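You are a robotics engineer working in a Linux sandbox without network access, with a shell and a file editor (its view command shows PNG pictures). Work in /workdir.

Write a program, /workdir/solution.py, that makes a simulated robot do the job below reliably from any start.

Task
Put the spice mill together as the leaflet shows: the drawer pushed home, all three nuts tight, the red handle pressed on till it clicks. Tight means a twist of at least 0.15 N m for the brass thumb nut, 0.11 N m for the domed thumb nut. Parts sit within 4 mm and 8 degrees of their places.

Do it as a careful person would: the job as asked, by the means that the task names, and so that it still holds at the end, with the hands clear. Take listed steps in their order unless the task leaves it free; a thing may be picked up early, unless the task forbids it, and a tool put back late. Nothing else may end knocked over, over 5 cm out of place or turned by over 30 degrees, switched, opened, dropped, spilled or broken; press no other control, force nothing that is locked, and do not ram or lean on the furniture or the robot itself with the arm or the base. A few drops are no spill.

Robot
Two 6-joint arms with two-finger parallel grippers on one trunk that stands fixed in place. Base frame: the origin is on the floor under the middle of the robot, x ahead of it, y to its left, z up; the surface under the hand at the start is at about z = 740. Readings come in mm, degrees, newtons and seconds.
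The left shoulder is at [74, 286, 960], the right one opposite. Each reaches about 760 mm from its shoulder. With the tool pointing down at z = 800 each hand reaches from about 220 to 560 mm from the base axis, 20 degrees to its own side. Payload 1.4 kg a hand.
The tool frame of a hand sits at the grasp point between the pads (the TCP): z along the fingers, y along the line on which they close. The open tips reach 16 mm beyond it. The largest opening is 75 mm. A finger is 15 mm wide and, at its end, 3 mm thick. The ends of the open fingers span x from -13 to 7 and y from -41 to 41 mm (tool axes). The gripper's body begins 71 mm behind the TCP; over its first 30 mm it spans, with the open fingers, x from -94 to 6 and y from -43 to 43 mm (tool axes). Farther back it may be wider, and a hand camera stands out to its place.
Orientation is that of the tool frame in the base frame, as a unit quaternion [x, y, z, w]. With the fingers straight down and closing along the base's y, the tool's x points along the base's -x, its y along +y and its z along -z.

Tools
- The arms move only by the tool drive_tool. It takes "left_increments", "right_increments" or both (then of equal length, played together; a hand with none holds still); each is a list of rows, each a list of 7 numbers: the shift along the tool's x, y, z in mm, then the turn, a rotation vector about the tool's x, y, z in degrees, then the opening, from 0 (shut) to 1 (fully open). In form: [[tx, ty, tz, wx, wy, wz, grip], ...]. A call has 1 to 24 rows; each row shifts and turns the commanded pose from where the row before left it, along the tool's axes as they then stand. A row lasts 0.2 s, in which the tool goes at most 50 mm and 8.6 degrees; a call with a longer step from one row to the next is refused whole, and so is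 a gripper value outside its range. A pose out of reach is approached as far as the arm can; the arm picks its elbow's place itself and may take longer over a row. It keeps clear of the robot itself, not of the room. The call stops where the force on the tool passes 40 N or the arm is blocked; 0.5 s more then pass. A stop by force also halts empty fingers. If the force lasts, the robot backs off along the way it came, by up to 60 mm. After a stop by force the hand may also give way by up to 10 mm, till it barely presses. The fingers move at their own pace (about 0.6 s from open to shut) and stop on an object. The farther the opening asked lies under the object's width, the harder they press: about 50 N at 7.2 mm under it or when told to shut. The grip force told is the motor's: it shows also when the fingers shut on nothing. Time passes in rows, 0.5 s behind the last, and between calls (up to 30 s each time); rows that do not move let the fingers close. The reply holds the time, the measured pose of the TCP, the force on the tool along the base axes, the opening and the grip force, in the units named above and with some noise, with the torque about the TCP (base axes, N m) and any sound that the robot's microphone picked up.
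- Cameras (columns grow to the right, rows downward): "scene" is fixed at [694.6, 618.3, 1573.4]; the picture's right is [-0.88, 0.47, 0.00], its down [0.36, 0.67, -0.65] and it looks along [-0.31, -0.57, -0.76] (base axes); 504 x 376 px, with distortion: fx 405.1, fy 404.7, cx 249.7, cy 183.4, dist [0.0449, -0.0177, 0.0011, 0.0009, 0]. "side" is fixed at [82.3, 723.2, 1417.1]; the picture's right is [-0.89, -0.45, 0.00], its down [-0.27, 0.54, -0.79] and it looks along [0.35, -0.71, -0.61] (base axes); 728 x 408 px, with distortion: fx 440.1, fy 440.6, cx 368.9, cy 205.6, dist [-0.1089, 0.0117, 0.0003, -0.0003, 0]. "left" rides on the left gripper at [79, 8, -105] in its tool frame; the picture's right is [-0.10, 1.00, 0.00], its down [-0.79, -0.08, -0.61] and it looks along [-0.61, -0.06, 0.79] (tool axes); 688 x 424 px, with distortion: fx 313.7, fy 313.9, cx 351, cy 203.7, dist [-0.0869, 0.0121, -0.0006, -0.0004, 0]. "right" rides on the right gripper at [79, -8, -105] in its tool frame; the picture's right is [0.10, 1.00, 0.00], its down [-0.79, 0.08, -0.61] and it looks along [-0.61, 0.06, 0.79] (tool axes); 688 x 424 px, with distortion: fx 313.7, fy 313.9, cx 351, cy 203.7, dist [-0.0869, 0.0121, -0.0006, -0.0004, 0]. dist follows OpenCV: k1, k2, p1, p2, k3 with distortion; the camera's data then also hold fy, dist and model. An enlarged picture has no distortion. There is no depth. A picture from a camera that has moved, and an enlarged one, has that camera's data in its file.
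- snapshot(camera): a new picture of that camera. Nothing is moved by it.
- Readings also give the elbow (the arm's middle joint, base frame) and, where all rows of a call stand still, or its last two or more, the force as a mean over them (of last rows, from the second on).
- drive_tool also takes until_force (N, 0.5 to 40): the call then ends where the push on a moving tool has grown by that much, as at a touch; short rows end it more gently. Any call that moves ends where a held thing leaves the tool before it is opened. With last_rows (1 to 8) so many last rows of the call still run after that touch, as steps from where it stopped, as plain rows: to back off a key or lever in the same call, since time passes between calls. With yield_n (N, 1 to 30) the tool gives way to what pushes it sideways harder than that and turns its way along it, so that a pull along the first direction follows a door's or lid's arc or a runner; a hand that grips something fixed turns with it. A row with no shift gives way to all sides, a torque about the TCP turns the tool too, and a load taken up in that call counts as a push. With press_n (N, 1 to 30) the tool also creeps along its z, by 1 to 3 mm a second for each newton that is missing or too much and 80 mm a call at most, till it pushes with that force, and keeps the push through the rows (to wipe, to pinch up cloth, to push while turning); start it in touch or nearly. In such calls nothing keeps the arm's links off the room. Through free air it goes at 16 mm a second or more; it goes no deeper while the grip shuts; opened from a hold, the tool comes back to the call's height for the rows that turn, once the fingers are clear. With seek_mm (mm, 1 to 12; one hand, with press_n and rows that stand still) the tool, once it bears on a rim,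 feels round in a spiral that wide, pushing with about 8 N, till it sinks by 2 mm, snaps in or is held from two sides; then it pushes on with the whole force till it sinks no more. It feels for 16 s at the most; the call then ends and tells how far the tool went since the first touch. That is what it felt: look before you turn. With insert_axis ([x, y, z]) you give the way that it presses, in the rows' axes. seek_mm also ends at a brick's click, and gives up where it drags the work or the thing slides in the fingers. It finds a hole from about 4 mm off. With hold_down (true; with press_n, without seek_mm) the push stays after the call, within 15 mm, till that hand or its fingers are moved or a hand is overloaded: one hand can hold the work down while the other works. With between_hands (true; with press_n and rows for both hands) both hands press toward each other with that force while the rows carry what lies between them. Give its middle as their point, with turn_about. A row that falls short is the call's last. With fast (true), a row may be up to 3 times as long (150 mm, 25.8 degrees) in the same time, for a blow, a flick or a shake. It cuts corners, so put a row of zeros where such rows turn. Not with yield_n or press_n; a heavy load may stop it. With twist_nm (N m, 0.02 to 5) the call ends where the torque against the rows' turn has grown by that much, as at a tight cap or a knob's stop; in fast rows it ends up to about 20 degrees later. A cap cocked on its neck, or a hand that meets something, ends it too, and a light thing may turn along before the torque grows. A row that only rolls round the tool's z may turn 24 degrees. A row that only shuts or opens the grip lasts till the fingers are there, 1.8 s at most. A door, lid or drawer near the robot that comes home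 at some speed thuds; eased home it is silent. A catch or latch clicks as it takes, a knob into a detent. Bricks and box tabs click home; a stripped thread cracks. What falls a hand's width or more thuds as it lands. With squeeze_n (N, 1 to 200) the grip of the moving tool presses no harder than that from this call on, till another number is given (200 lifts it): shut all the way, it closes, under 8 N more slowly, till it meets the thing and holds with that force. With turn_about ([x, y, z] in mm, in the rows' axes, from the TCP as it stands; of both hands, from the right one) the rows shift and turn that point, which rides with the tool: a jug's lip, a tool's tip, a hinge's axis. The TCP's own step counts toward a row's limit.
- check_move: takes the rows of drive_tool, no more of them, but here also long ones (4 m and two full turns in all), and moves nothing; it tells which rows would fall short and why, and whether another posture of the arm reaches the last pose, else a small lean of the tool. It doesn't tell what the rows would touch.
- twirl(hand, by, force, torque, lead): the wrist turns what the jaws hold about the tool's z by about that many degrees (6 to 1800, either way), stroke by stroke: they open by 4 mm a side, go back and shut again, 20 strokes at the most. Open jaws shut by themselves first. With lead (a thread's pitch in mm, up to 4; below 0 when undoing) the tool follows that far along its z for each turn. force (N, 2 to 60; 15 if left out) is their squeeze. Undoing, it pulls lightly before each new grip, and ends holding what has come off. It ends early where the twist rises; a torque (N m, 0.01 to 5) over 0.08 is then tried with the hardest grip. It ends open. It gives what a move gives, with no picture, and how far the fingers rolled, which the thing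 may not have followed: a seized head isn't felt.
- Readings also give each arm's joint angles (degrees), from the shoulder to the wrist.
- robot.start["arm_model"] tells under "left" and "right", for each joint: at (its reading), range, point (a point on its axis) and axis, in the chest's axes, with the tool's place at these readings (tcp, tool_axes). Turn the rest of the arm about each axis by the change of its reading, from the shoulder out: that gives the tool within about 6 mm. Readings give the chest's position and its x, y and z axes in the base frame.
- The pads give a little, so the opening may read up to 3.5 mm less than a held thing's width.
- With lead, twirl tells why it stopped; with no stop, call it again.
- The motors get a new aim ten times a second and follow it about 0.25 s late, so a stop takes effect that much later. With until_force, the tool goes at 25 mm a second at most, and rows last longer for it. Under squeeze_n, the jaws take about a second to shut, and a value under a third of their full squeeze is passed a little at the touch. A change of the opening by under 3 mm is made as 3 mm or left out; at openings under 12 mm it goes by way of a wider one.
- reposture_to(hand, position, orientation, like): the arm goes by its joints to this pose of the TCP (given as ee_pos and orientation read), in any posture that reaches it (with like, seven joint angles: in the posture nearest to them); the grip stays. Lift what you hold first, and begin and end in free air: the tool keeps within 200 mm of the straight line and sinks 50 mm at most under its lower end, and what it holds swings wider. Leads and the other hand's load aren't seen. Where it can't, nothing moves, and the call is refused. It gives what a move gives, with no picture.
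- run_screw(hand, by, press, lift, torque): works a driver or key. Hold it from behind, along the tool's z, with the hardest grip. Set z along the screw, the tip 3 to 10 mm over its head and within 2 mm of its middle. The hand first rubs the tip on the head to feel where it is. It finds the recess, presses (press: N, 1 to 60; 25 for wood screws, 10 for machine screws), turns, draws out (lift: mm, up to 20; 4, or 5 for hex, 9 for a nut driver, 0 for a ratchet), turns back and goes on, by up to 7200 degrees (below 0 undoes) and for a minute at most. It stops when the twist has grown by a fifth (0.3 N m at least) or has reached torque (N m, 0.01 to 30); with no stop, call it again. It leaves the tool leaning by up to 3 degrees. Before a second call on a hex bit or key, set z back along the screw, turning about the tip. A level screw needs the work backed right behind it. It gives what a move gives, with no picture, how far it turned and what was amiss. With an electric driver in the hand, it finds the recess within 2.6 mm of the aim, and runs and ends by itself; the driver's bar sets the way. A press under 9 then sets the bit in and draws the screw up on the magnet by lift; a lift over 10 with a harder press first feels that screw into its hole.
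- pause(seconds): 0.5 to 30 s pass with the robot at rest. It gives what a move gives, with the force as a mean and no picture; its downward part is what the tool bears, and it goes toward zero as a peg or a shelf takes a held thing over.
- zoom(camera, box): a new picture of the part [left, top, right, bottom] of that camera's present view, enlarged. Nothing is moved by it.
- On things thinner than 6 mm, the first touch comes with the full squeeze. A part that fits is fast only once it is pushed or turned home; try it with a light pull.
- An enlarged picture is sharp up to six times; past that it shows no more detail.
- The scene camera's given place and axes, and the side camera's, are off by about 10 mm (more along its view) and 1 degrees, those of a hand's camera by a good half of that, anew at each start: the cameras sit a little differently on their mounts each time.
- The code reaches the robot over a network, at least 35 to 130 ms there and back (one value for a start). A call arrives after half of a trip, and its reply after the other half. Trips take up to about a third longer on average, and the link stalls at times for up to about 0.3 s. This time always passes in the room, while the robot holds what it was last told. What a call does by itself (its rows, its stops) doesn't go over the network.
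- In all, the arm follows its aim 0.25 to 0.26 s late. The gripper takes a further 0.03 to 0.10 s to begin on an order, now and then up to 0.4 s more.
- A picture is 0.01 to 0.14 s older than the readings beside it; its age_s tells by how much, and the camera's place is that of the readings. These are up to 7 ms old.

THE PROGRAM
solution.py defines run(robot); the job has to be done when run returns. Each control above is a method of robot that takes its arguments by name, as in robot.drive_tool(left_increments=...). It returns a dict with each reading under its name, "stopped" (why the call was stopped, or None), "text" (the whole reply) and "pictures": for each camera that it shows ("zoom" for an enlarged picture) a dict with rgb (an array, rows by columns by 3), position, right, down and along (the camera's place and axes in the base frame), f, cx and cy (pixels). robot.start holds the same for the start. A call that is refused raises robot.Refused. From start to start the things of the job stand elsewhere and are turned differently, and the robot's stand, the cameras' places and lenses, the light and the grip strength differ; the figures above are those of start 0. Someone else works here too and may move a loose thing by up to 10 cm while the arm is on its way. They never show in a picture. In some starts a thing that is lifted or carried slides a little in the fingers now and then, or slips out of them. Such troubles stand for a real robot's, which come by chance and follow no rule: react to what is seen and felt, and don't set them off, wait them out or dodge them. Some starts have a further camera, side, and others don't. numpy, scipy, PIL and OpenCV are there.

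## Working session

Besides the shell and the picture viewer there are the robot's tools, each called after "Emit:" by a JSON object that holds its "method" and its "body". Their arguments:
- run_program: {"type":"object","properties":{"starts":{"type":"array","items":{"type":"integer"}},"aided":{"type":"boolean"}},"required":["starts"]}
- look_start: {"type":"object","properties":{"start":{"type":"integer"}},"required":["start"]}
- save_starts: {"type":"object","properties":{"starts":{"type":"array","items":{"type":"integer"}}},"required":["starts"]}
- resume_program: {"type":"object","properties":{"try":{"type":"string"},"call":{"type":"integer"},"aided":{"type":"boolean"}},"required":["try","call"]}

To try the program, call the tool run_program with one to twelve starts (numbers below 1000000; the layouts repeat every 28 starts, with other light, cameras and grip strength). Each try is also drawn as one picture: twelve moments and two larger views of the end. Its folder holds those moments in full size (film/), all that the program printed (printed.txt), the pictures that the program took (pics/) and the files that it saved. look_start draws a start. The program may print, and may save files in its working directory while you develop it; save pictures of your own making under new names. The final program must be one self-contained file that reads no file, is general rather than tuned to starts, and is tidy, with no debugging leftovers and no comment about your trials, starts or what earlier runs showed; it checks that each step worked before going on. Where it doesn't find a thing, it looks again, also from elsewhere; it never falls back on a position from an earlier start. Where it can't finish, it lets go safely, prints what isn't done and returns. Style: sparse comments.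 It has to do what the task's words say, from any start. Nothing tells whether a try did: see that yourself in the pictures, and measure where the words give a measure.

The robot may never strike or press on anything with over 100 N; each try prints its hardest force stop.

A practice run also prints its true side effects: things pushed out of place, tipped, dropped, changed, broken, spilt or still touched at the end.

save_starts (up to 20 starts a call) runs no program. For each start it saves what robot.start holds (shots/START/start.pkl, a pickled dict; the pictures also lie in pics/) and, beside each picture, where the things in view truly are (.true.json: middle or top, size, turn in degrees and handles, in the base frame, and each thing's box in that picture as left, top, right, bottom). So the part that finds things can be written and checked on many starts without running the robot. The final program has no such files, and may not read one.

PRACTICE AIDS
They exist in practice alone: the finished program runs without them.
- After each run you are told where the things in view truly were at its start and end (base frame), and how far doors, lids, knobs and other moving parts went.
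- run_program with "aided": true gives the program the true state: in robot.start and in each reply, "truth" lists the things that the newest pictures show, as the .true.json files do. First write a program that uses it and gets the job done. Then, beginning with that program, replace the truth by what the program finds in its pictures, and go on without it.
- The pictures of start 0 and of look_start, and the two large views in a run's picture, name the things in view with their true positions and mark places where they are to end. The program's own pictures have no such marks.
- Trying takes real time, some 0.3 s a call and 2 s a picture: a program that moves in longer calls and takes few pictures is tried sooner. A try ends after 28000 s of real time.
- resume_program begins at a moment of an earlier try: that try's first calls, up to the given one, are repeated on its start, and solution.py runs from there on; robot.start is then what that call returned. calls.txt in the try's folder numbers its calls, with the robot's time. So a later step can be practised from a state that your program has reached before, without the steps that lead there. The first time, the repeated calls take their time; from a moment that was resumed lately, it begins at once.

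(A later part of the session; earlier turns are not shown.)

```bash
cd /workdir; cat src/a_core.py
```

```text
"""Assembles the spice mill. Lengths are in mm, angles in degrees, poses are 4x4 matrices."""
import collections
import functools
import itertools

import cv2
import numpy as np
from scipy.spatial import cKDTree

TABLE = 740.0
UP = np.array([0.0, 0.0, 1.0])


class Trouble(Exception):
    """A step did not work out."""


class OutOfReach(Trouble):
    """An arm cannot take a pose or a way."""


# ---------------------------------------------------------------- geometry

def rot(v):
    return cv2.Rodrigues(np.radians(np.asarray(v, float)))[0]


def rotvec(R):
    return np.degrees(cv2.Rodrigues(np.ascontiguousarray(R[:3, :3]))[0].ravel())


def frame(p=(0, 0, 0), R=None):
    T = np.eye(4)
    T[:3, 3] = p
    if R is not None:
        T[:3, :3] = R
    return T


def shift(x=0.0, y=0.0, z=0.0):
    return frame((x, y, z))


def turn(x=0.0, y=0.0, z=0.0):
    return frame(R=rot((x, y, z)))


def twist(x):
    return frame(x[:3], rot(x[3:]))


def inv(T):
    return frame(-T[:3, :3].T @ T[:3, 3], T[:3, :3].T)


def apply(T, P):
    return np.asarray(P, float) @ T[:3, :3].T + T[:3, 3]


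def moved(T, d):
    return frame(T[:3, 3] + d, T[:3, :3])


def blend(A, B, t):
    return frame(A[:3, 3] + t * (B[:3, 3] - A[:3, 3]), A[:3, :3] @ rot(t * rotvec(A[:3, :3].T @ B[:3, :3])))


def norm(v):
    return float(np.linalg.norm(v))


def unit(v):
    return np.asarray(v, float) / np.maximum(np.linalg.norm(v, axis=-1, keepdims=True), 1e-9)


def wrap(a, period=360.0):
    return (a + period / 2) % period - period / 2


def heading(v):
    return float(np.degrees(np.arctan2(v[1], v[0])))


def direction(a):
    return np.array([np.cos(np.radians(a)), np.sin(np.radians(a)), 0.0])


def angle(u, v):
    return float(np.degrees(np.arccos(np.clip(unit(u) @ unit(v), -1, 1))))


def standing(p, yaw=0.0):
    return frame(p, rot((0, 0, yaw)))


def level(pose, height):
    """The pose, set upright at a height."""
    return standing((*pose[:2, 3], height), heading(pose[:2, 0] + (pose[1, 1], -pose[0, 1])))


def pointing(p, yaw, lean=0.0):
    """Tool pose with the fingers down, leaning towards yaw; the camera is on the other side."""
    return frame(p, rot((0, 0, yaw)) @ rot((0, 180 - lean, 0)))


def quaternion_matrix(q):
    v, s = np.array(q[:3], float), norm(q[:3])
    return rot(unit(v) * np.degrees(2 * np.arctan2(s, q[3])))


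OUTPOSTS = np.array([*itertools.product((-94, 7), (-45, 45), (-120, -59)), (84, 0, -117),
                     *((x, y, z) for y in (-38, 38) for x, z in ((6, 16), (-6, 16), (-28, -10), (-38, -20), (-47, -30), (-55, -41)))])  # of a hand


class Kinematics:
    """Closed-form model of one arm. Angles: azimuth, shoulder, elbow, wrist pitch, wrist yaw, roll."""

    def __init__(self, model, chest):
        point, at = np.array(model['point']) + chest, model['at']
        self.sign = np.sign(model['axis'][0][2])
        self.base = np.array([*point[0, :2], point[1, 2]])
        self.out = norm(point[1, :2] - point[0, :2])
        self.upper, self.fore = norm(point[3] - point[1]), norm(point[4] - point[3])
        self.bend = at[1] + at[3] - angle(point[4] - point[3], UP)
        link = direction(self.sign * at[0]) * np.sin(np.radians(sum(at[1:5]))) + UP * np.cos(np.radians(sum(at[1:5])))
        self.link = (point[5] - point[4]) @ link
        self.tcp = np.array(model['tool_axes']) @ (np.array(model['tcp']) + chest - point[4] - self.link * link)
        self.tcp[1] = 0.0
        ends = np.array(model['range'])[[0, 1, 3, 4, 5, 6]] - np.array([0, 0, 0, 0, 90, 0])[:, None]
        self.limits = np.sort(ends * np.array([self.sign, 1, 1, 1, self.sign, self.sign])[:, None], axis=1)

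    def plane(self, a):
        """Elbow, wrist pitch axis and wrist centre as (outwards, up) from the base."""
        t = np.radians([a[1], a[1] + a[2] - self.bend, a[1] + a[2] + a[3]])
        steps = np.c_[np.sin(t), np.cos(t)] * np.array([[self.upper], [self.fore], [self.link]])
        return np.cumsum(steps, axis=0) + (self.out, 0)

    def forward(self, a):
        r, z = self.plane(a)[2]
        R = rot((0, 0, a[0])) @ rot((0, a[1] + a[2] + a[3], 0)) @ rot((a[4], 0, 0)) @ rot((0, 0, a[5]))
        return frame(self.base + r * direction(a[0]) + z * UP + R @ self.tcp, R)

    def inverse(self, T):
        w = T[:3, 3] - T[:3, :3] @ self.tcp - self.base
        azimuth = heading(w)
        R = rot((0, 0, -azimuth)) @ T[:3, :3]
        pitch = np.arctan2(R[0, 2], R[2, 2]) % (2 * np.pi)
        r, z = norm(w[:2]) - self.out - self.link * np.sin(pitch), w[2] - self.link * np.cos(pitch)
        c = (r * r + z * z - self.upper ** 2 - self.fore ** 2) / (2 * self.upper * self.fore)
        if abs(c) > 1.02:
            return None
        c = min(max(c, -1), 1)
        elbow = np.arccos(c)
        shoulder = np.arctan2(r, z) - np.arctan2(self.fore * np.sin(elbow), self.upper + self.fore * c)
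        shoulder, elbow, pitch, yaw, roll = np.degrees(
            [shoulder, elbow, pitch, -np.arcsin(np.clip(R[1, 2], -1, 1)), np.arctan2(R[1, 0], R[1, 1])])
        return np.array([azimuth, shoulder, elbow + self.bend, pitch - shoulder - elbow - self.bend, yaw, roll])

    def slack(self, a):
        """Degrees to the nearest joint limit or to a stretched elbow."""
        return min((a - self.limits[:, 0]).min(), (self.limits[:, 1] - a).min(), a[2] - self.bend - 18)

    def clearance(self, a):
        """Room between the hand and the robot's own shelf and the arm's foot."""
        x, y, z = apply(self.forward(a), OUTPOSTS).T
        shelf = np.maximum(np.maximum(x - 175, z - 870), np.abs(y) - 450)
        return min(shelf.min(), np.maximum(np.hypot(x - self.base[0], y - self.base[1]) - 75, z - 1070).min())

    def levers(self, a):
        """Levers by which the arm's weight bends its joints."""
        elbow, pitch, wrist = self.plane(a)[:, 0]
        pitch_sine, yaw_sine = np.sin(np.radians([a[1] + a[2] + a[3], a[4]]))
        hand = wrist + 45 * pitch_sine
        sideways = yaw_sine * np.cos(np.radians(a[1] + a[2] + a[3]))
        return np.array([0, (elbow + pitch - 500) / 500, (hand - elbow - 250) / 250, (hand - pitch) / 100, sideways, 0])


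# ---------------------------------------------------------------- pictures

def gradient_tensor(image):
    """Squared relative colour gradient: its two doubled-angle parts and its size."""
    scale = 1 / (4 * (image.mean(2, keepdims=True) + 40))
    gx, gy = cv2.Sobel(image, -1, 1, 0) * scale, cv2.Sobel(image, -1, 0, 1) * scale
    return np.dstack([(gx * gx - gy * gy).sum(2), 2 * (gx * gy).sum(2), (gx * gx + gy * gy).sum(2)])


class View:
    """A picture and the pose of the camera that took it."""

    def __init__(self, picture):
        self.rgb = picture['rgb']
        self.size = np.array(self.rgb.shape[1::-1])
        self.f = np.array([picture['f'], picture.get('fy', picture['f'])])
        self.centre = np.array([picture['cx'], picture['cy']])
        self.dist = np.array(picture.get('dist', np.zeros(5)), float)
        u, _, vt = np.linalg.svd(np.array([picture['right'], picture['down'], picture['along']]).T)
        self.pose = self.given = frame(picture['position'], u @ vt)
        self.blocks = []

    @functools.lru_cache(12)
    def level(self, k):
        """The smoothed picture, halved k times."""
        return cv2.pyrDown(self.level(k - 1)) if k else cv2.GaussianBlur(self.rgb.astype(np.float32), (0, 0), 0.7)

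    @functools.lru_cache(6)
    def gradient(self, k):
        return gradient_tensor(self.level(k))

    def project(self, P):
        d = apply(inv(self.pose), P)
        ahead = d[..., 2:] > 1
        p = d[..., :2] / np.where(ahead, d[..., 2:], 1)
        r2 = (p * p).sum(-1, keepdims=True)
        if self.dist.any():
            k1, k2, p1, p2 = self.dist[:4]
            p = p * (1 + k1 * r2 + k2 * r2 * r2 + 2 * (p @ (p2, p1))[..., None]) + r2 * (p2, p1)
        return np.where(ahead & (r2 < 2.5), p * self.f + self.centre, -1e4)

    def rays(self, uv):
        """Directions in the camera's own axes."""
        p = (np.asarray(uv, float).reshape(-1, 1, 2) - self.centre) / self.f
        p = cv2.undistortPointsIter(p, np.eye(3), self.dist, None, None, (3, 30, 1e-7))[:, 0]
        return np.c_[p, np.ones(len(p))]

    def inside(self, uv, margin=0):
        return ((uv >= margin) & (uv <= self.size - 1 - margin)).all(-1)

    def clear(self, margin):
        """Mask of the pixels that lie at least so far from the gripper."""
        uv = np.mgrid[:self.size[1]:4, :self.size[0]:4][::-1].transpose(1, 2, 0) + 1.5
        covered = hidden(self.pose[:3, 3], apply(self.pose, 400 * self.rays(uv)), self.blocks).reshape(uv.shape[:2])
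        return cv2.erode(cv2.resize(np.uint8(~covered), self.size), np.ones((2 * margin + 1,) * 2))

    def sample(self, image, uv):
        return cv2.remap(image, uv.astype(np.float32), None, cv2.INTER_LINEAR, borderMode=cv2.BORDER_REPLICATE)


# ---------------------------------------------------------------- one hand

SOFTNESS = np.array([0.72, 0.72, 0.72, 5.5, 5.5, 5.5])  # degrees for each N m
FRICTION = np.array([0.16, 0.27, 0.26, 0.22, 0.13, 0.15])  # degrees by which a moving joint trails


class Hand:
    """One arm with its gripper and camera. Poses going in and out are true ones, not readings."""

    def __init__(self, robot, name):
        self.robot, self.name, self.reply = robot, name, robot.start
        self.kin = Kinematics(robot.start['arm_model'][name], np.array(robot.start['chest position']))
        self.offsets = np.zeros(6)
        self.sag = np.zeros(6)
        self.root = self.tip = np.eye(4)
        self.lens = View(robot.start['pictures'][name])
        self.camera = self.nominal = inv(self.reading) @ self.lens.given
        self.lead, self.trim, self.lever = np.zeros(6), np.zeros(6), np.zeros(3)
        self.restart()
        self.adrift = False
        self.grip, self.bears, self.held, self.heard = 1.0, 0.0, 0.0, ''
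        self.part = self.load = self.taken = self.other = None

    @property
    def reading(self):
        return frame(self.reply[self.name + '_ee_pos'], quaternion_matrix(self.reply[self.name + '_orientation']))

    @property
    def pose(self):
        return self.true(self.reading)

    @property
    def width(self):
        return self.reply[self.name + '_grip_width']

    @property
    def force(self):
        return np.array(self.reply[self.name + '_contact_force'])

    @property
    def squeezes(self):
        return self.reply[self.name + '_finger_force'] > 10

    def true(self, reading, play=0.0):
        a = self.kin.inverse(reading)
        return reading if a is None else self.pose_at(a + (0, 0, 0, 0, play, 0))

    def pose_at(self, a):
        return self.root @ self.kin.forward(a + self.offsets + self.sag * self.kin.levers(a)) @ self.tip

    def angles(self, T):
        """The joint readings at which the tool is truly at T, or None."""
        a = self.kin.inverse(inv(self.root) @ T @ inv(self.tip))
        return None if a is None else a - self.offsets - self.sag * self.kin.levers(a - self.offsets)

    def slack(self, T):
        a = self.angles(T)
        slack = -99.0 if a is None else self.kin.slack(a)
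        return slack if slack < 0 else min(slack, self.kin.slack(a + self.offsets) + 1, self.kin.clearance(a) / 3 - 2)

    def reach(self, T):
        a = self.angles(T)
        if a is None:
            raise OutOfReach('a pose is out of the %s arm\'s reach' % self.name)
        return a

    def give(self, a):
        """How far the soft joints are bent by the force that the hand bears."""
        heights = np.array([apply(self.kin.forward(a + e), self.lever)[2] for e in (np.zeros(6), *np.eye(6) * 0.1)])
        return self.trim + SOFTNESS * np.degrees((heights[1:] - heights[0]) * 10) * self.borne / 1000

    def drive(self, path, lead=True, grips=None, retreat=True, **options):
        """Plays one row for each set of joint angles, allowing for friction and load. Where the arm falls short, it backs off."""
        rows, most, way = [], 20 if options.get('fast') else 8.4, [self.goal, *path]
        for a, self.grip in zip(path, grips or [self.grip] * len(path)):
            self.lead = np.clip(self.lead + 2 * (a - self.goal), -FRICTION, FRICTION) * lead
            self.borne += np.clip(self.bears - self.borne, -2, 2)
            self.goal, aim = a, self.kin.forward(np.clip(a + self.lead - self.give(a), *(self.kin.limits + (0.8, -0.8)).T))
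            step = inv(self.aim) @ aim
            for k in range(int(max(norm(step[:3, 3]) / 48, norm(rotvec(step)) / most)) + 1, 0, -1):
                step = inv(self.aim) @ blend(self.aim, aim, 1 / k)
                rows.append([*step[:3, 3].round(1).tolist(), *rotvec(step).round(2).tolist(), float(self.grip)])
                self.aim = self.aim @ twist(rows[-1][:6])
        for k in range(0, len(rows), 24):
            self.reply = self.robot.drive_tool(**{self.name + '_increments': rows[k:k + 24]}, **options)
            self.heard += str(self.reply.get('heard') or '')
            if self.reply['stopped']:
                self.other.reply = self.reply
                self.other.restart()
                self.restart()
                if 'torque' in self.reply['stopped']:
                    return
                raise Trouble('the %s hand was %s' % (self.name, self.reply['stopped']))
            if 'out of reach' in self.reply['text']:
                self.restart()
                reached = max(np.abs(way - self.goal).max(1).argmin(), 1)
                self.drive(way[max(reached - 3, 0):reached][::-1] * retreat, retreat=False)
                raise OutOfReach('the %s hand fell short' % self.name)

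    def restart(self):
        """Takes up the command where the robot has left it."""
        self.aim, self.borne, self.adrift = self.reading, 0.0, True
        self.goal = self.kin.inverse(self.aim)

    def regain(self):
        """After a stop the command is known only roughly. The arm shows it when it comes to rest in free air."""
        if self.adrift:
            self.sway(self.goal, 4.0)
            self.aim, self.adrift = self.kin.forward(self.kin.inverse(self.reading) - self.give(self.goal)), False
            note('regain', (self.reading - self.kin.forward(self.goal))[:3, 3])
            self.drive([self.goal] * 2)

    def line(self, T, step=25.0):
        """Moves straight to T and eases into it."""
        start = self.pose_at(self.goal)
        count = int(max(norm(T[:3, 3] - start[:3, 3]) / step, norm(rotvec(inv(start) @ T)) / 7)) + 1
        shares = [*np.linspace(0, 1, count + 1)[1:-1], 1 - 0.3 / count, 1.0]
        self.drive([self.reach(blend(start, T, t)) for t in shares])

    def sway(self, a, swing):
        """Ends at some joint angles with a dying sway, which shakes the joints out of their friction."""
        T = self.pose_at(a)
        outwards = unit((T[:3, 3] - self.kin.base) * (1, 1, 0))
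        way = self.reach(moved(T, outwards * -1.1 + np.cross(UP, outwards) * 0.8 - UP * 0.3)) - self.reach(T)
        self.drive([a - way * swing * k for k in (1, -0.82, 0.67, -0.55, 0.42, -0.32, 0.25, -0.15, 0.07, 0)], False)

    def settle(self, T, tolerance=0.7, tries=3, swing=4.0):
        """Comes to rest at T."""
        for _ in range(tries):
            if norm(T[:3, 3] - self.pose[:3, 3]) < tolerance and norm(rotvec(inv(T) @ self.pose)) < 1:
                break
            self.sway(self.reach(T), swing)
            self.trim = np.clip(self.trim + 0.6 * (self.kin.inverse(self.reading) - self.goal), -1.5, 1.5)

    def bear(self, force=0.0, point=None):
        """From the next move on, allows for so much upward force at a point, which then rides with the tool."""
        self.bears = force
        if point is not None:
            self.lever = apply(inv(self.pose), point)

    def press(self, force, point=None):
        """Bears down on what the hand holds or touches, or eases off, by degrees."""
        self.bear(force, point)
        self.drive([self.goal] * int(abs(force - self.borne) / 2 + 2.5))

    def fingers(self, width):
        self.grip = float(np.clip(width / 75, 0, 1))
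        for _ in range(3):
            self.drive([self.goal] * 2)
            if self.squeezes if width == 0 else abs(self.width - 75 * self.grip) < 3:
                break

    def pinch(self, width):
        """Shuts the fingers. Tells whether they hold something of the given width."""
        self.fingers(0)
        return abs(self.width + 1 - width) < 3

    def look(self, points=None, pad=6.0):
        """Takes a picture, enlarged round the given points if there are any."""
        if points is None:
            picture = self.robot.snapshot(camera=self.name)['pictures'][self.name]
        else:
            self.lens.pose = self.pose @ self.camera
            uv = self.lens.project(points)
            reach = pad * self.lens.f[0] / norm(np.mean(points, axis=0) - self.lens.pose[:3, 3])
            low, high = np.clip([uv.min(0) - reach, uv.max(0) + reach], 0, self.lens.size)
            half = self.lens.size / 2 * np.clip(((high - low) / self.lens.size).max(), 1 / 6, 0.98)
            middle = np.clip((low + high) / 2, half, self.lens.size - half)
            box = [int(round(v)) for v in (*(middle - half), *(middle + half))]
            picture = self.robot.zoom(camera=self.name, box=box)['pictures']['zoom']
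        view = View(picture)
        view.hand, view.width, view.reading = self, self.width, view.given @ inv(self.nominal)
        return self.locate(view)

    def locate(self, view, pose=None):
        view.pose = self.true(view.reading) @ self.camera if pose is None else pose
        view.tool = view.pose @ inv(self.camera)
        view.blocks = [gripper(view.width).at(view.tool), SHELF]
        return view

    def ascent(self, a, height):
        """Joint angles on the way up to a height. The tool leans outwards only where it has to."""
        path = [a]
        while self.pose_at(a)[2, 3] < height and len(path) < 40:
            b = self.angles(moved(self.pose_at(a), 12 * UP))
            a = b if b is not None and self.kin.slack(b) > min(2, self.kin.slack(a)) else a - (0, 1.5, 0, 0, 0, 0)
            path.append(a)
        return path

    def rise(self, by):
        self.drive(self.ascent(self.goal, self.pose_at(self.goal)[2, 3] + by - 6))

    def steps(self, path, size):
        """Joint angles along a path, so close that the tool goes no farther than size from one to the next."""
        found = []
        for a, b in zip(path, path[1:]):
            A, B = self.kin.forward(a), self.kin.forward(b)
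            count = int(np.ceil(max(norm(B[:3, 3] - A[:3, 3]), 4.7 * np.abs(b - a).max(), 5 * norm(rotvec(inv(A) @ B))) / size))
            found += [a + (b - a) * (k + 1) / count for k in range(count)]
        return found

    def swing(self, path):
        """Moves through a list of joint angles."""
        way = [self.goal]
        way += self.steps(way + path, 38) or path[-1:]
        way.insert(-1, 0.3 * way[-2] + 0.7 * way[-1])
        self.drive(way[1:])
```

```bash
cd /workdir; cat src/e_bench.py src/g_handle.py; cat dev/r6.py
```

```text
# ---------------------------------------------------------------- the bench and the ways across it

Option = collections.namedtuple('Option', 'cost hand grip tool pose')
REGRASP = 5.0
NOTHING = np.zeros((0, 3))


def holders(green, cream):
    """Meshes of the pegs, the cup and the rests that are fixed to the boards."""
    pegs = [lathe([(0, 0), (7, 0), (7, 8), (2.2, 8), (2.2, 14), (0, 14)], cream @ shift(-110, y), 14) for y in (-20, 40)]
    cup = lathe([(0, 0), (21, 0), (21, 29), (15.5, 29), (15.5, 2), (0, 2)], cream @ shift(100, -105))
    rests = [block((7, 43), (y - 4.5, y + 4.5), (0, 9), T=green) for y in (72.5, 20.5)]
    return [*pegs, cup, block((77, 123), (-128, -82), (0, 5), 4, T=cream), *rests]


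def lying(part, spot, yaw, sag=0):
    """Pose of a round part on its side, with its top towards yaw."""
    return standing(spot + UP * part.radius, yaw) @ turn(y=90 - sag) @ shift(z=-part.height / 2)


def cheapest(takes, puts):
    """The cheapest pair of a way to take a part and a way to put it that share their grip."""
    return min(((takes[key].cost + puts[key].cost, takes[key], puts[key]) for key in takes if key in puts),
               key=lambda pair: pair[0], default=(np.inf, None, None))


class Bench:
    """Knows where everything stands and where there is room for the hands."""

    def __init__(self, robot):
        self.hands = [Hand(robot, name) for name in ('left', 'right')]
        self.hands[0].other, self.hands[1].other = self.hands[::-1]
        self.parts = make_parts()
        self.body = self.parts['body']
        self.body.seat = np.eye(4)
        self.boards, self.holders, self.fixed = [], [], NOTHING
        self.reserved = self.blocked = self.clutter = NOTHING
        self.shunned, self.doubted, self.tours, self.troubles = [], [], 0, (Trouble, robot.Refused)

    def set_boards(self, green, cream):
        """Takes the poses of the boards' tops. The leaflet leans behind them and the table ends before them."""
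        self.boards, self.holders = [green, cream], holders(green, cream)
        self.centre = (green[:3, 3] + cream[:3, 3]) / 2 * (1, 1, 0) + TABLE * UP
        side = np.linspace(-150, 150, 61)
        edge = np.array([p for s in side for e in (-150, 150) for p in ((s, e, 0), (e, s, 0))])
        leaflet = [self.centre + (168 + 0.56 * z, y, z) for z in range(0, 270, 9) for y in range(-216, 217, 9)]
        self.fixed = np.vstack([*(apply(T, edge) for T in self.boards), *map(surface_points, self.holders), leaflet])

    def homes(self, part):
        """Where a part lies if it is in its holder."""
        green, cream = self.boards
        return {'spindle': [cream @ shift(100, -105, 2)], 'crank': [green @ shift(25, 90.5, 9) @ turn(z=-90)],
                'washer': [cream @ shift(-110, y, 8) for y in (-20, 40)]}.get(part.name.split()[-1], [])

    def floor(self, P):
        on_board = sum((np.maximum(np.abs((P - T[:3, 3]) @ T[:3, :2]) - 130, 0) ** 2) @ (1, 1) < 400 for T in self.boards)
        return TABLE + 10 * np.minimum(on_board, 1)

    def placed(self, *but):
        """The parts whose place is known and that no hand holds."""
        return [p for p in self.parts.values() if p.pose is not None and p not in but and all(h.part is not p for h in self.hands)]

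    def strays(self):
        """The round parts that lie about loose."""
        return [part for part in self.placed() if part.spin and part.seat is None and all(
            norm((home - part.pose)[:2, 3]) > 8 for home in self.homes(part))]

    def mill(self):
        return [part for part in self.parts.values() if part.seat is not None]

    def set_mill(self, pose):
        for part in self.mill():
            part.pose = pose @ part.seat

    def lose(self, part, last):
        part.last = last
        for gone in self.mill() if part is self.body else [part]:
            gone.pose = None

    def doubt(self, part):
        """Forgets the pose of a loose part, and notes that its place may be a false one."""
        self.doubted.append((part, part.middle))
        self.lose(part, part.middle)

    def safe_height(self):
        """Above this the hands are clear of the parts whose place is not known."""
        tops = [part.height + (0 if part.seat is None else part.seat[2, 3]) for part in self.parts.values() if part.pose is None]
        return TABLE + 40 + max(tops, default=-np.inf)

    def cloud(self, *but):
        return np.vstack([self.fixed, self.clutter, self.blocked, *(apply(part.pose, part.cloud) for part in self.placed(*but))])

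    def gap(self, tool, cloud, shut, opened):
        """Room between the gripper and its surroundings. The finger tips may come close to the table."""
        corners, back = apply(tool, gripper_corners(opened)), inv(moved(tool, 3 * UP))
        x, y, z = P = back[:3, :3] @ cloud.T + back[:3, 3:]
        P = P.compress((np.abs(x + 15) < 140) & (np.abs(y) < np.where(z > -115, 70, 110)) & (np.abs(z + 105) < 145), axis=1)
        above = corners[:, 2] - self.floor(corners)
        above[8:16] *= 6 if above[8:16].min() > 0 else 1
        return min(above.min(), gripper_distance(P, shut, opened))

    def travel(self, hand, goal):
        """Moves a hand by the lowest way that is free."""
        start, end, hand.trim = hand.goal, hand.reach(goal), np.zeros(6)
        cloud, widths = self.cloud(), sorted((hand.width, hand.width if hand.part else hand.grip * 75))
        tree = cKDTree(cloud)

        def room(a):
            tool = hand.pose_at(a)
            gap = min(self.gap(tool, cloud, *widths), hand.kin.clearance(a))
            if hand.part:
                P = apply(tool @ hand.load, hand.part.cloud[::len(hand.part.cloud) // 300 + 1])
                gap = min(gap, (P[:, 2] - self.floor(P)).min(), tree.query(P, distance_upper_bound=30)[0].min() - 2)
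            return tool[:3, 3], gap

        ends = [room(start), room(end)]
        best = (-np.inf, None)
        lowest = max(self.safe_height(), 830 * (norm(ends[0][0] - ends[1][0]) > 120))
        for height in (lowest, *(height for height in (830, 860, 895, 930, 970, 1015, 1060) if height > lowest)):
            path = [start, hand.ascent(start, height)[-1], hand.ascent(end, height)[-1], end]
            spare = 0.0
            for here, free in map(room, hand.steps(path, 14)):
                spare = min(spare, free - min(15, *(0.6 * gap - 1 + 0.08 * norm(here - at) for at, gap in ends)))
                if spare < best[0]:
                    break
            best = max(best, (spare, path), key=lambda way: way[0])
            if spare >= 0:
                break
        note('tight way', best[0], np.array([g for _, g in ends]), ' < '.join(f.name for f in _tb.extract_stack()[-2:-5:-1])) if best[0] < -2 else 0
        if best[0] < -12:
            raise OutOfReach('there is no free way for the %s hand' % hand.name)
        hand.swing(best[1][1:])
        hand.regain()

    def park(self, hand):
        rest = pointing((250, -hand.kin.sign * 440, 990), -hand.kin.sign * 20)
        if norm(hand.pose[:3, 3] - rest[:3, 3]) > 40:
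            self.travel(hand, rest)

    def use(self, hand):
        self.park(hand.other)

    def options(self, part, poses, away=None, leans=None, tip=0.0, grips=None):
        """For each hand and kind of grip, the best way to hold a part at one of the poses and to move it away.
        With tip, a part held from the side may stand that far askew."""
        reachable, found, away = [], {}, part.hover * UP if away is None else away
        for pose, (number, grip) in itertools.product(poses, enumerate(grips or part.grips)):
            if leans is not None and grip.lean not in leans:
                continue
            if tip and abs(grip.lean) > 45:
                heel = pose @ turn(z=heading(grip.pose[:3, 1]) - 90)
                pose = moved(heel @ turn(y=np.sign(grip.lean) * tip) @ inv(heel) @ pose, UP * part.radius * np.sin(np.radians(tip)))
            tool = pose @ grip.pose
            if abs(tool[2, 1]) > 0.32 or tool[2, 2] > 0.05:
                continue
            for hand in self.hands:
                slack = hand.slack(moved(tool, away))
                if slack > 2 and (slack := min(slack, hand.slack(tool))) > 2:
                    cost = 5 / slack + (angle(tool[:3, 2], -UP) / 45) ** 2 + 20 * tool[2, 1] ** 2 + abs(hand.angles(tool)[5]) / 300
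                    cost += 4 * (grip.lean >= ASLANT)
                    cost += sum(1.5 for T in self.shunned if norm((T - tool)[:3, 3]) < 80 and norm(rotvec(inv(T) @ tool)) < 20)
                    reachable.append(((hand.name, grip.lean if part.spin else number), Option(cost, hand, grip, tool, pose)))
        cloud = self.cloud(part)
        cloud = cloud[np.linalg.norm(cloud - poses[0][:3, 3], axis=1) < 330]
        for key, option in sorted(reachable, key=lambda item: item[1].cost):
            if key in found and found[key].cost < option.cost + 0.25:
                continue
            width = option.grip.width
            gap = gripper_distance(apply(inv(option.grip.pose), part.cloud).T, width + 12, width + 12) + 3
            for share in (0, 0.25, 0.55, 1):
                if gap > 2.5:
                    gap = min(gap, self.gap(moved(option.tool, away * share), cloud, width, width + 12))
            eye = (moved(option.tool, away) @ option.hand.camera)[:3, 3]
            cost = option.cost + 12 / max(gap, 1) ** 1.5 + 2 * hidden(eye, option.pose[None, :3, 3], [SHELF])[0]
            if gap > 2.5 and (key not in found or cost < found[key].cost):
                found[key] = option._replace(cost=cost)
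        return found

    def spots(self, part, things):
        """Free, level places for a part, in reach of the hands and apart from each other."""
        grid = self.centre + [(x, y, 0) for x in range(-160, 101, 15) for y in range(-450, 451, 15)]
        grid[:, 2] = self.floor(grid)
        size = np.ptp(part.box, axis=0)[:2].max() / 2
        level = np.all([self.floor(grid + (min(size, 35) + 12) * direction(a)) == grid[:, 2] for a in range(0, 360, 30)], axis=0)
        room = things.query(grid[:, :2])[0] - size
        reach = np.array([np.linalg.norm((grid - hand.kin.base)[:, :2], axis=1) for hand in self.hands])
        cost = np.maximum(reach - ((470,), (420,)), 0).T @ (0.1, 0.4) + np.maximum(260 - reach, 0).sum(0) - np.minimum(room, 75)
        found = []
        for k in np.argsort(cost):
            if level[k] and room[k] > (22 if part.spin else 0) and all(norm(grid[k] - spot) > 85 for spot in found):
                found.append(grid[k])
        return found[:6 if part.spin else 4]

    def rests(self, part, avoid):
        """Places and attitudes in which a part can be left: for each, the ways to put it there and to take it again."""
        things = np.vstack([self.cloud(part), *avoid])
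        things = cKDTree(things[things[:, 2] > TABLE + 11, :2])
        found, upright = [], max(pose[2, 2] for pose in self.attitudes(part)) > 0.7
        if part.name == 'spindle':
            return [(self.options(part, self.homes(part)),) * 2]
        for spot in self.spots(part, things):
            for yaw in (0,) if part.spin else range(0, 360, 30):
                pose = standing(spot, yaw) @ frame(-part.box.mean(0) * (1, 1, 0))
                if things.query(apply(pose, part.cloud)[:, :2])[0].min() > 9:
                    takes = self.options(part, [pose])
                    tipped = {} if upright else self.options(part, [pose], leans=SIDEWAYS, tip=16)
                    found.append(({**{key: o._replace(cost=o.cost + 1.5) for key, o in tipped.items()}, **takes}, takes))
            poses = [] if upright or not part.spin else [lying(part, spot, yaw) for yaw in range(0, 360, 45)]
            for pose in poses + [part.reversed(standing(spot))] * (bool(poses) and int(part.pose[2, 2] < -0.7)):
                found.append((self.options(part, [pose]),) * 2)
        return found

    def attitudes(self, part):
        """The part's pose, in each of the forms that look alike."""
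        pose = part.pose
        if part.spin and abs(pose[2, 2]) < 0.7:
            pose = pose @ turn(z=heading(-pose[2, :3]))
        return [pose, part.reversed(pose)] if part.flips else [pose]

    def ease(self, part):
        return min((option.cost for option in self.options(part, self.attitudes(part)).values()), default=np.inf)

    def route(self, part, goals):
        """The first move on the best way to one of the goals: how to take the part, how to put it, and whether that is all."""
        here = self.options(part, self.attitudes(part))
        cost, take, put = cheapest(here, goals or {})
        best = (cost, take, put, True)
        if here and cost > REGRASP + 2:
            rests = self.rests(part, [self.reserved] if goals is None else [])
            onward = [cheapest(takes, goals)[0] if goals is not None else cheapest(takes, takes)[0] / 4 for _, takes in rests]
            for _ in range(2 * (goals is not None)):
                onward = [min(rest, *(cheapest(takes, puts)[0] + REGRASP + more for (puts, _), more in zip(rests, onward)))
                          for (_, takes), rest in zip(rests, onward)]
            for (puts, _), rest in zip(rests, onward):
                cost, take, put = cheapest(here, puts)
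                best = min(best, (cost + REGRASP + rest, take, put, False), key=lambda way: way[0])
        return best[1:] if best[0] < np.inf else (None, None, False)


# ---------------------------------------------------------------- taking and putting parts

def spun(pose, like):
    """The pose, turned about its own z to come closest to another."""
    R = pose[:3, :3].T @ like[:3, :3]
    return pose @ turn(z=np.degrees(np.arctan2(R[1, 0] - R[0, 1], R[0, 0] + R[1, 1])))


class Handler(Lookout):
    """Moves parts about."""

    def pick(self, part, option, lift):
        """Takes a part. Tells whether it did: it does not if the part is not quite where it was thought to be."""
        hand, grip = option.hand, option.grip
        self.use(hand)
        part.pose, hand.grip = option.pose, min(grip.width + 12, 75) / 75
        self.travel(hand, moved(option.tool, part.hover * UP))
        if part is self.body:
            self.sight_mill(hand.look(part.corners(part.pose)))
        else:
            self.inspect(hand, part)
        tool = (spun(part.pose, option.pose) if part.spin else part.pose) @ grip.pose
        if norm(tool[:3, 3] - option.tool[:3, 3]) > 7 or norm(rotvec(inv(tool) @ option.tool)) > 8:
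            return False
        hand.line(moved(tool, 14 * UP))
        hand.line(tool, 5)
        hand.settle(tool, swing=2.5, tries=2)
        if not hand.pinch(grip.width) and (grip.lean < ASLANT or hand.width < 5):
            note('missed', hand.width, (inv(tool) @ hand.pose)[:3, 3])
            self.let_go(hand, grip.width + 12)
            self.lose(part, part.middle)
            raise Trouble('the fingers missed the %s' % part.name)
        note('pick', part.name, hand.name, grip.lean, 'off', (inv(tool) @ hand.pose)[:3, 3], 'width', hand.width)
        hand.part, hand.held, hand.taken = part, hand.width, option._replace(tool=tool, pose=tool @ inv(grip.pose))
        hand.load = frame((inv(hand.pose) @ tool)[:3, 3] * (1, 0, 1)) @ inv(grip.pose)
        if lift:
            hand.bear(-part.weight, part.middle)
            hand.line(moved(hand.pose, lift * UP), 10)
        return True

    def keep(self, hand):
        """Makes sure that the hand still has its part."""
        if hand.width < hand.held - 3:
            raise Trouble('the %s slipped out of the fingers' % hand.part.name)

    def let_go(self, hand, width, rise=HOVER):
        hand.bears, hand.borne, hand.trim = 0.0, 0.0, np.zeros(6)
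        hand.drive([hand.kin.inverse(hand.reading)], False)
        hand.fingers(width)
        hand.part = None
        hand.rise(rise)

    def put_down(self, option):
        hand = option.hand
        part = hand.part
        self.travel(hand, moved(option.tool, HOVER * UP))
        self.keep(hand)
        self.sight_load(hand, hand.look(part.corners(hand.pose @ hand.load)))
        pose = spun(option.pose, hand.pose @ hand.load) if part.spin else option.pose
        tool = pose @ inv(hand.load)
        if hand.slack(tool) < 0 or self.gap(tool, NOTHING, hand.width, hand.width + 12) < 0:
            pose = option.tool @ hand.load
            tool = moved(option.tool, UP * max((self.rested(part, pose) - pose)[2, 3], 0))
        hand.line(moved(tool, 8 * UP), 12)
        hand.bear(0.3 - part.weight)
        hand.line(moved(tool, -2 * UP), 3)
        pose = hand.pose @ hand.load
        note('put down', part.name, hand.name, option.grip.lean, (hand.pose - tool)[:3, 3], hand.force)
        self.let_go(hand, hand.width + 12, part.hover)
        if pose[2, 2] > 0.7:
            pose = spun(standing(pose[:3, 3]), pose)
        part.pose = option.pose if option is hand.taken else self.rested(part, pose)

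    def fetch(self, part, goals, lift=HOVER):
        """Gets a part into a hand, by way of other grips where needed, and returns the goal that this grip can reach.
        Without goals, it puts the part out of the way."""
        for _ in range(8):
            take, put, last = self.route(part, goals)
            if take is None:
                neighbours = [other for other in self.strays() if goals and 0 < norm(other.middle - part.middle) < 140 and self.ease(other) < np.inf]
                if not neighbours:
                    self.doubt(part)
                    raise Trouble('no grip can move the %s' % part.name)
                self.fetch(min(neighbours, key=lambda other: norm(other.middle - part.middle)), None)
                continue
            note('route', part.name, take.hand.name, take.grip.lean, take.cost, put.cost, last, put.pose[:3, 3], put.pose[2, 2])
            if self.pick(part, take, lift):
                if last:
                    return put
                self.put_down(put)
                lift = HOVER
                if goals is None:
                    return None
        raise Trouble('the %s could not be got hold of' % part.name)

    def line_up(self, hand, seat, like, offset, first=False):
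        """Looks at the held part and the mill and returns the tool pose that holds the part off its seat by the offset."""
        self.keep(hand)
        held = hand.part.corners(hand.pose @ hand.load)
        view = hand.look(np.r_[held, held - unit(self.body.pose[:3, :3] @ offset) * (35 if first else 20)], 22 if first else 10)
        self.sight_load(hand, view, 1.0 if first else 0.5)
        self.sight_mill(view, 3.0 if first else 1.0)
        DEBUG(view, [(hand.part.shape, view.tool @ hand.load), (Shape(*[p.mesh for p in self.mill()]), np.eye(4))], 'line up ' + hand.part.name)
        return self.aim_at(hand, seat, like, offset)

    def aim_at(self, hand, seat, like, offset):
        pose = self.body.pose @ frame(offset) @ seat
        return (spun(pose, like @ hand.load) if hand.part.spin else pose) @ inv(hand.load)

    def off_seat(self, hand, seat):
        """Where the held part is, as seen from its seat, in the mill's axes."""
        return (inv(self.body.pose) @ hand.pose @ hand.load)[:3, 3] - seat[:3, 3]

    def approach(self, hand, seat, like, entry):
        """Brings the held part to rest just above the place where it meets the mill."""
        tool = self.line_up(hand, seat, like, (entry + 3.5) * UP, True)
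        hand.line(tool, 6)
        for _ in range(3):
            hand.settle(tool, 0.5)
            tool = self.line_up(hand, seat, like, (entry + 3.5) * UP)
            note('above', self.off_seat(hand, seat))
            if norm(self.off_seat(hand, seat)[:2]) < 0.7:
                break

    def sink(self, hand, seat, like, height):
        """Lowers the held part along the mill's axis to a height above its seat, feeling round if it catches."""
        weight = hand.part.weight
        for radius in (2.5, 5.0, None):
            hand.bear(-weight)
            hand.line(self.aim_at(hand, seat, like, (height - 2) * UP), 3)
            top = self.off_seat(hand, seat)[2]
            note('sink', height, self.off_seat(hand, seat))
            if top < height + 1.8 or radius is None:
                return top < height + 1.8
            hand.bear(1.5 - weight)
            circle = [radius * min(k / 8, 1, (22 - k) / 3) * direction(45 * k) + UP * top for k in range(1, 23)]
            hand.drive([hand.reach(self.aim_at(hand, seat, like, offset)) for offset in circle])
            note('wiggle', radius, self.off_seat(hand, seat), hand.force)
            if self.off_seat(hand, seat)[2] < height + 1.8:
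                return True

    def way_back(self, hand):
        """How to put the held part back where it came from or, if that is the mill, in a free place."""
        part, grip = hand.part, hand.taken.grip
        rests = self.rests(part, []) if norm((part.middle - self.body.middle)[:2]) < 110 and part.pose[2, 3] > TABLE + 55 else []
        puts = [put for puts, _ in rests for put in puts.values() if put.hand is hand and (put.grip is grip or part.spin and put.grip.lean == grip.lean)]
        return min(puts, key=score, default=hand.taken)

    def recover(self):
        """Gets the hands free and clear after a trouble, and finds what has gone missing."""
        self.blocked = NOTHING
        for hand in self.hands:
            hand.press(-hand.part.weight if hand.part else 0)
            if hand.part and hand.width < hand.held - 3:
                self.lose(hand.part, hand.pose[:3, 3])
                hand.part.fell, hand.part = True, None
            if hand.squeezes and hand.part in (None, self.body):
                self.let_go(hand, hand.width + 12, 70)
            elif hand.pose[2, 3] < 965:
                hand.rise(70)
        if self.boards:
            self.find(self.body)
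            for hand in self.hands:
                if hand.part:
                    self.use(hand)
                    self.put_down(self.way_back(hand))
            for part in self.parts.values():
                if part.pose is None and part.last is not None:
                    self.search(part)

def RAMP(B,strokes,part,ref,limits):
    hand=strokes.hand
    def rel():
        hand.look(part.corners(part.pose),90);T=_LOG[1].truth or []
        n=min((t for t in T if t['name'][:7]==('domed t' if ref[0]=='b' else 'brass t')),key=lambda t:norm(t['centre']-part.middle),default=None);r=[t for t in T if t['name'][:6]==ref]
        return (wrap(n['yaw']-r[0]['yaw']),r[0]['yaw']) if n and r else None
    note('RAMP',part.name,0,rel())
    for limit in limits:
        log=[]
        for k in range(3):
            strokes.take();hand.drive(strokes.arc(0,15,3),twist_nm=limit);st=bool(hand.reply['stopped'])
            log.append((int(st),round(strokes.turned)));strokes.back()
            if st: break
        note('RAMP',part.name,limit,rel(),log,hand.heard[-12:] if 'crack' in hand.heard else '')
class Trial(Assembler):
    def tighten_brass(self, name):
        """Turns a brass nut, stroke by stroke, until the wrist feels that it is tight."""
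        part = self.parts[name]
        seat = frame((*part.seat[:2, 3], 82.5))
        strokes = self.strokes(part, seat[:3, 3], self.hands, LEANS[:6], 220, 3)
        hand, turned = strokes.hand, 0.0
        self.use(hand)
        self.straddle(strokes)
        for count in itertools.count(1):
            twist = strokes.probe()
            note('stroke', count, turned, twist, strokes.torque)
            if twist > 0.2:
                break
            if twist < 0.07:
                hand.drive(strokes.arc(PROBE, strokes.span), twist_nm=0.17)
            turned += strokes.turned
            strokes.back()
            if turned > THREAD + 800 or count > 90:
                raise Trouble('the %s does not come tight' % name)
            if count % 4 == 0:
                self.sight_mill(hand.look(self.body.corners(self.body.pose)), 2.5)
                hand.line(strokes.tool(0))
        strokes.back()
        RAMP(self,strokes,part,'wooden',(0.12,0.16,0.2,0.25,0.3)+((0.38,0.46) if name[0]=='s' else ()))
        hand.rise(30)
        part.seat = seat
        if self.measure(part, seat, 7 * UP, hand) > 2.2:
            raise Trouble('the %s has not gone down its thread' % name)

    def tighten_dome(self):
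        """The right hand binds the spindle with the crank while the left one turns the nut until the twist stops it."""
        part, (left, right) = self.parts['domed nut'], self.hands
        self.view_crank()
        self.hold_crank(right, 22)
        strokes = self.strokes(part, (0, 0, 164.8), [left], (42, 50, 60), 60, 0.01)
        self.straddle(strokes)
        firm = 0
        RAMP(self,strokes,part,'burr s',(0.08,0.11,0.14,0.17,0.21,0.26))
        for count in range(18):
            right.press(22 + count // 2)
            strokes.take()
            left.drive(strokes.arc(0, strokes.span, 6), twist_nm=0.17)
            firm = firm + 1 if left.reply['stopped'] else 0
            note('stroke', firm, strokes.turned, right.force)
            strokes.back()
            TELL(self, left) if firm == 3 else 0
            if firm == 3:
                break
        left.rise(25)
        self.blocked = NOTHING
        self.park(left)
        right.press(0)
        self.let_go(right, 34, 30)
        if firm < 3:
            raise Trouble('the domed nut does not come tight')


def run(robot):
    _pk.dump(dict(robot.start),open('start.pkl','wb'))
    robot=_LOG[1]=Recorder(robot)
    try: Trial(robot).work()
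    except Exception: note(_tb.format_exc());print('CRASH')
```

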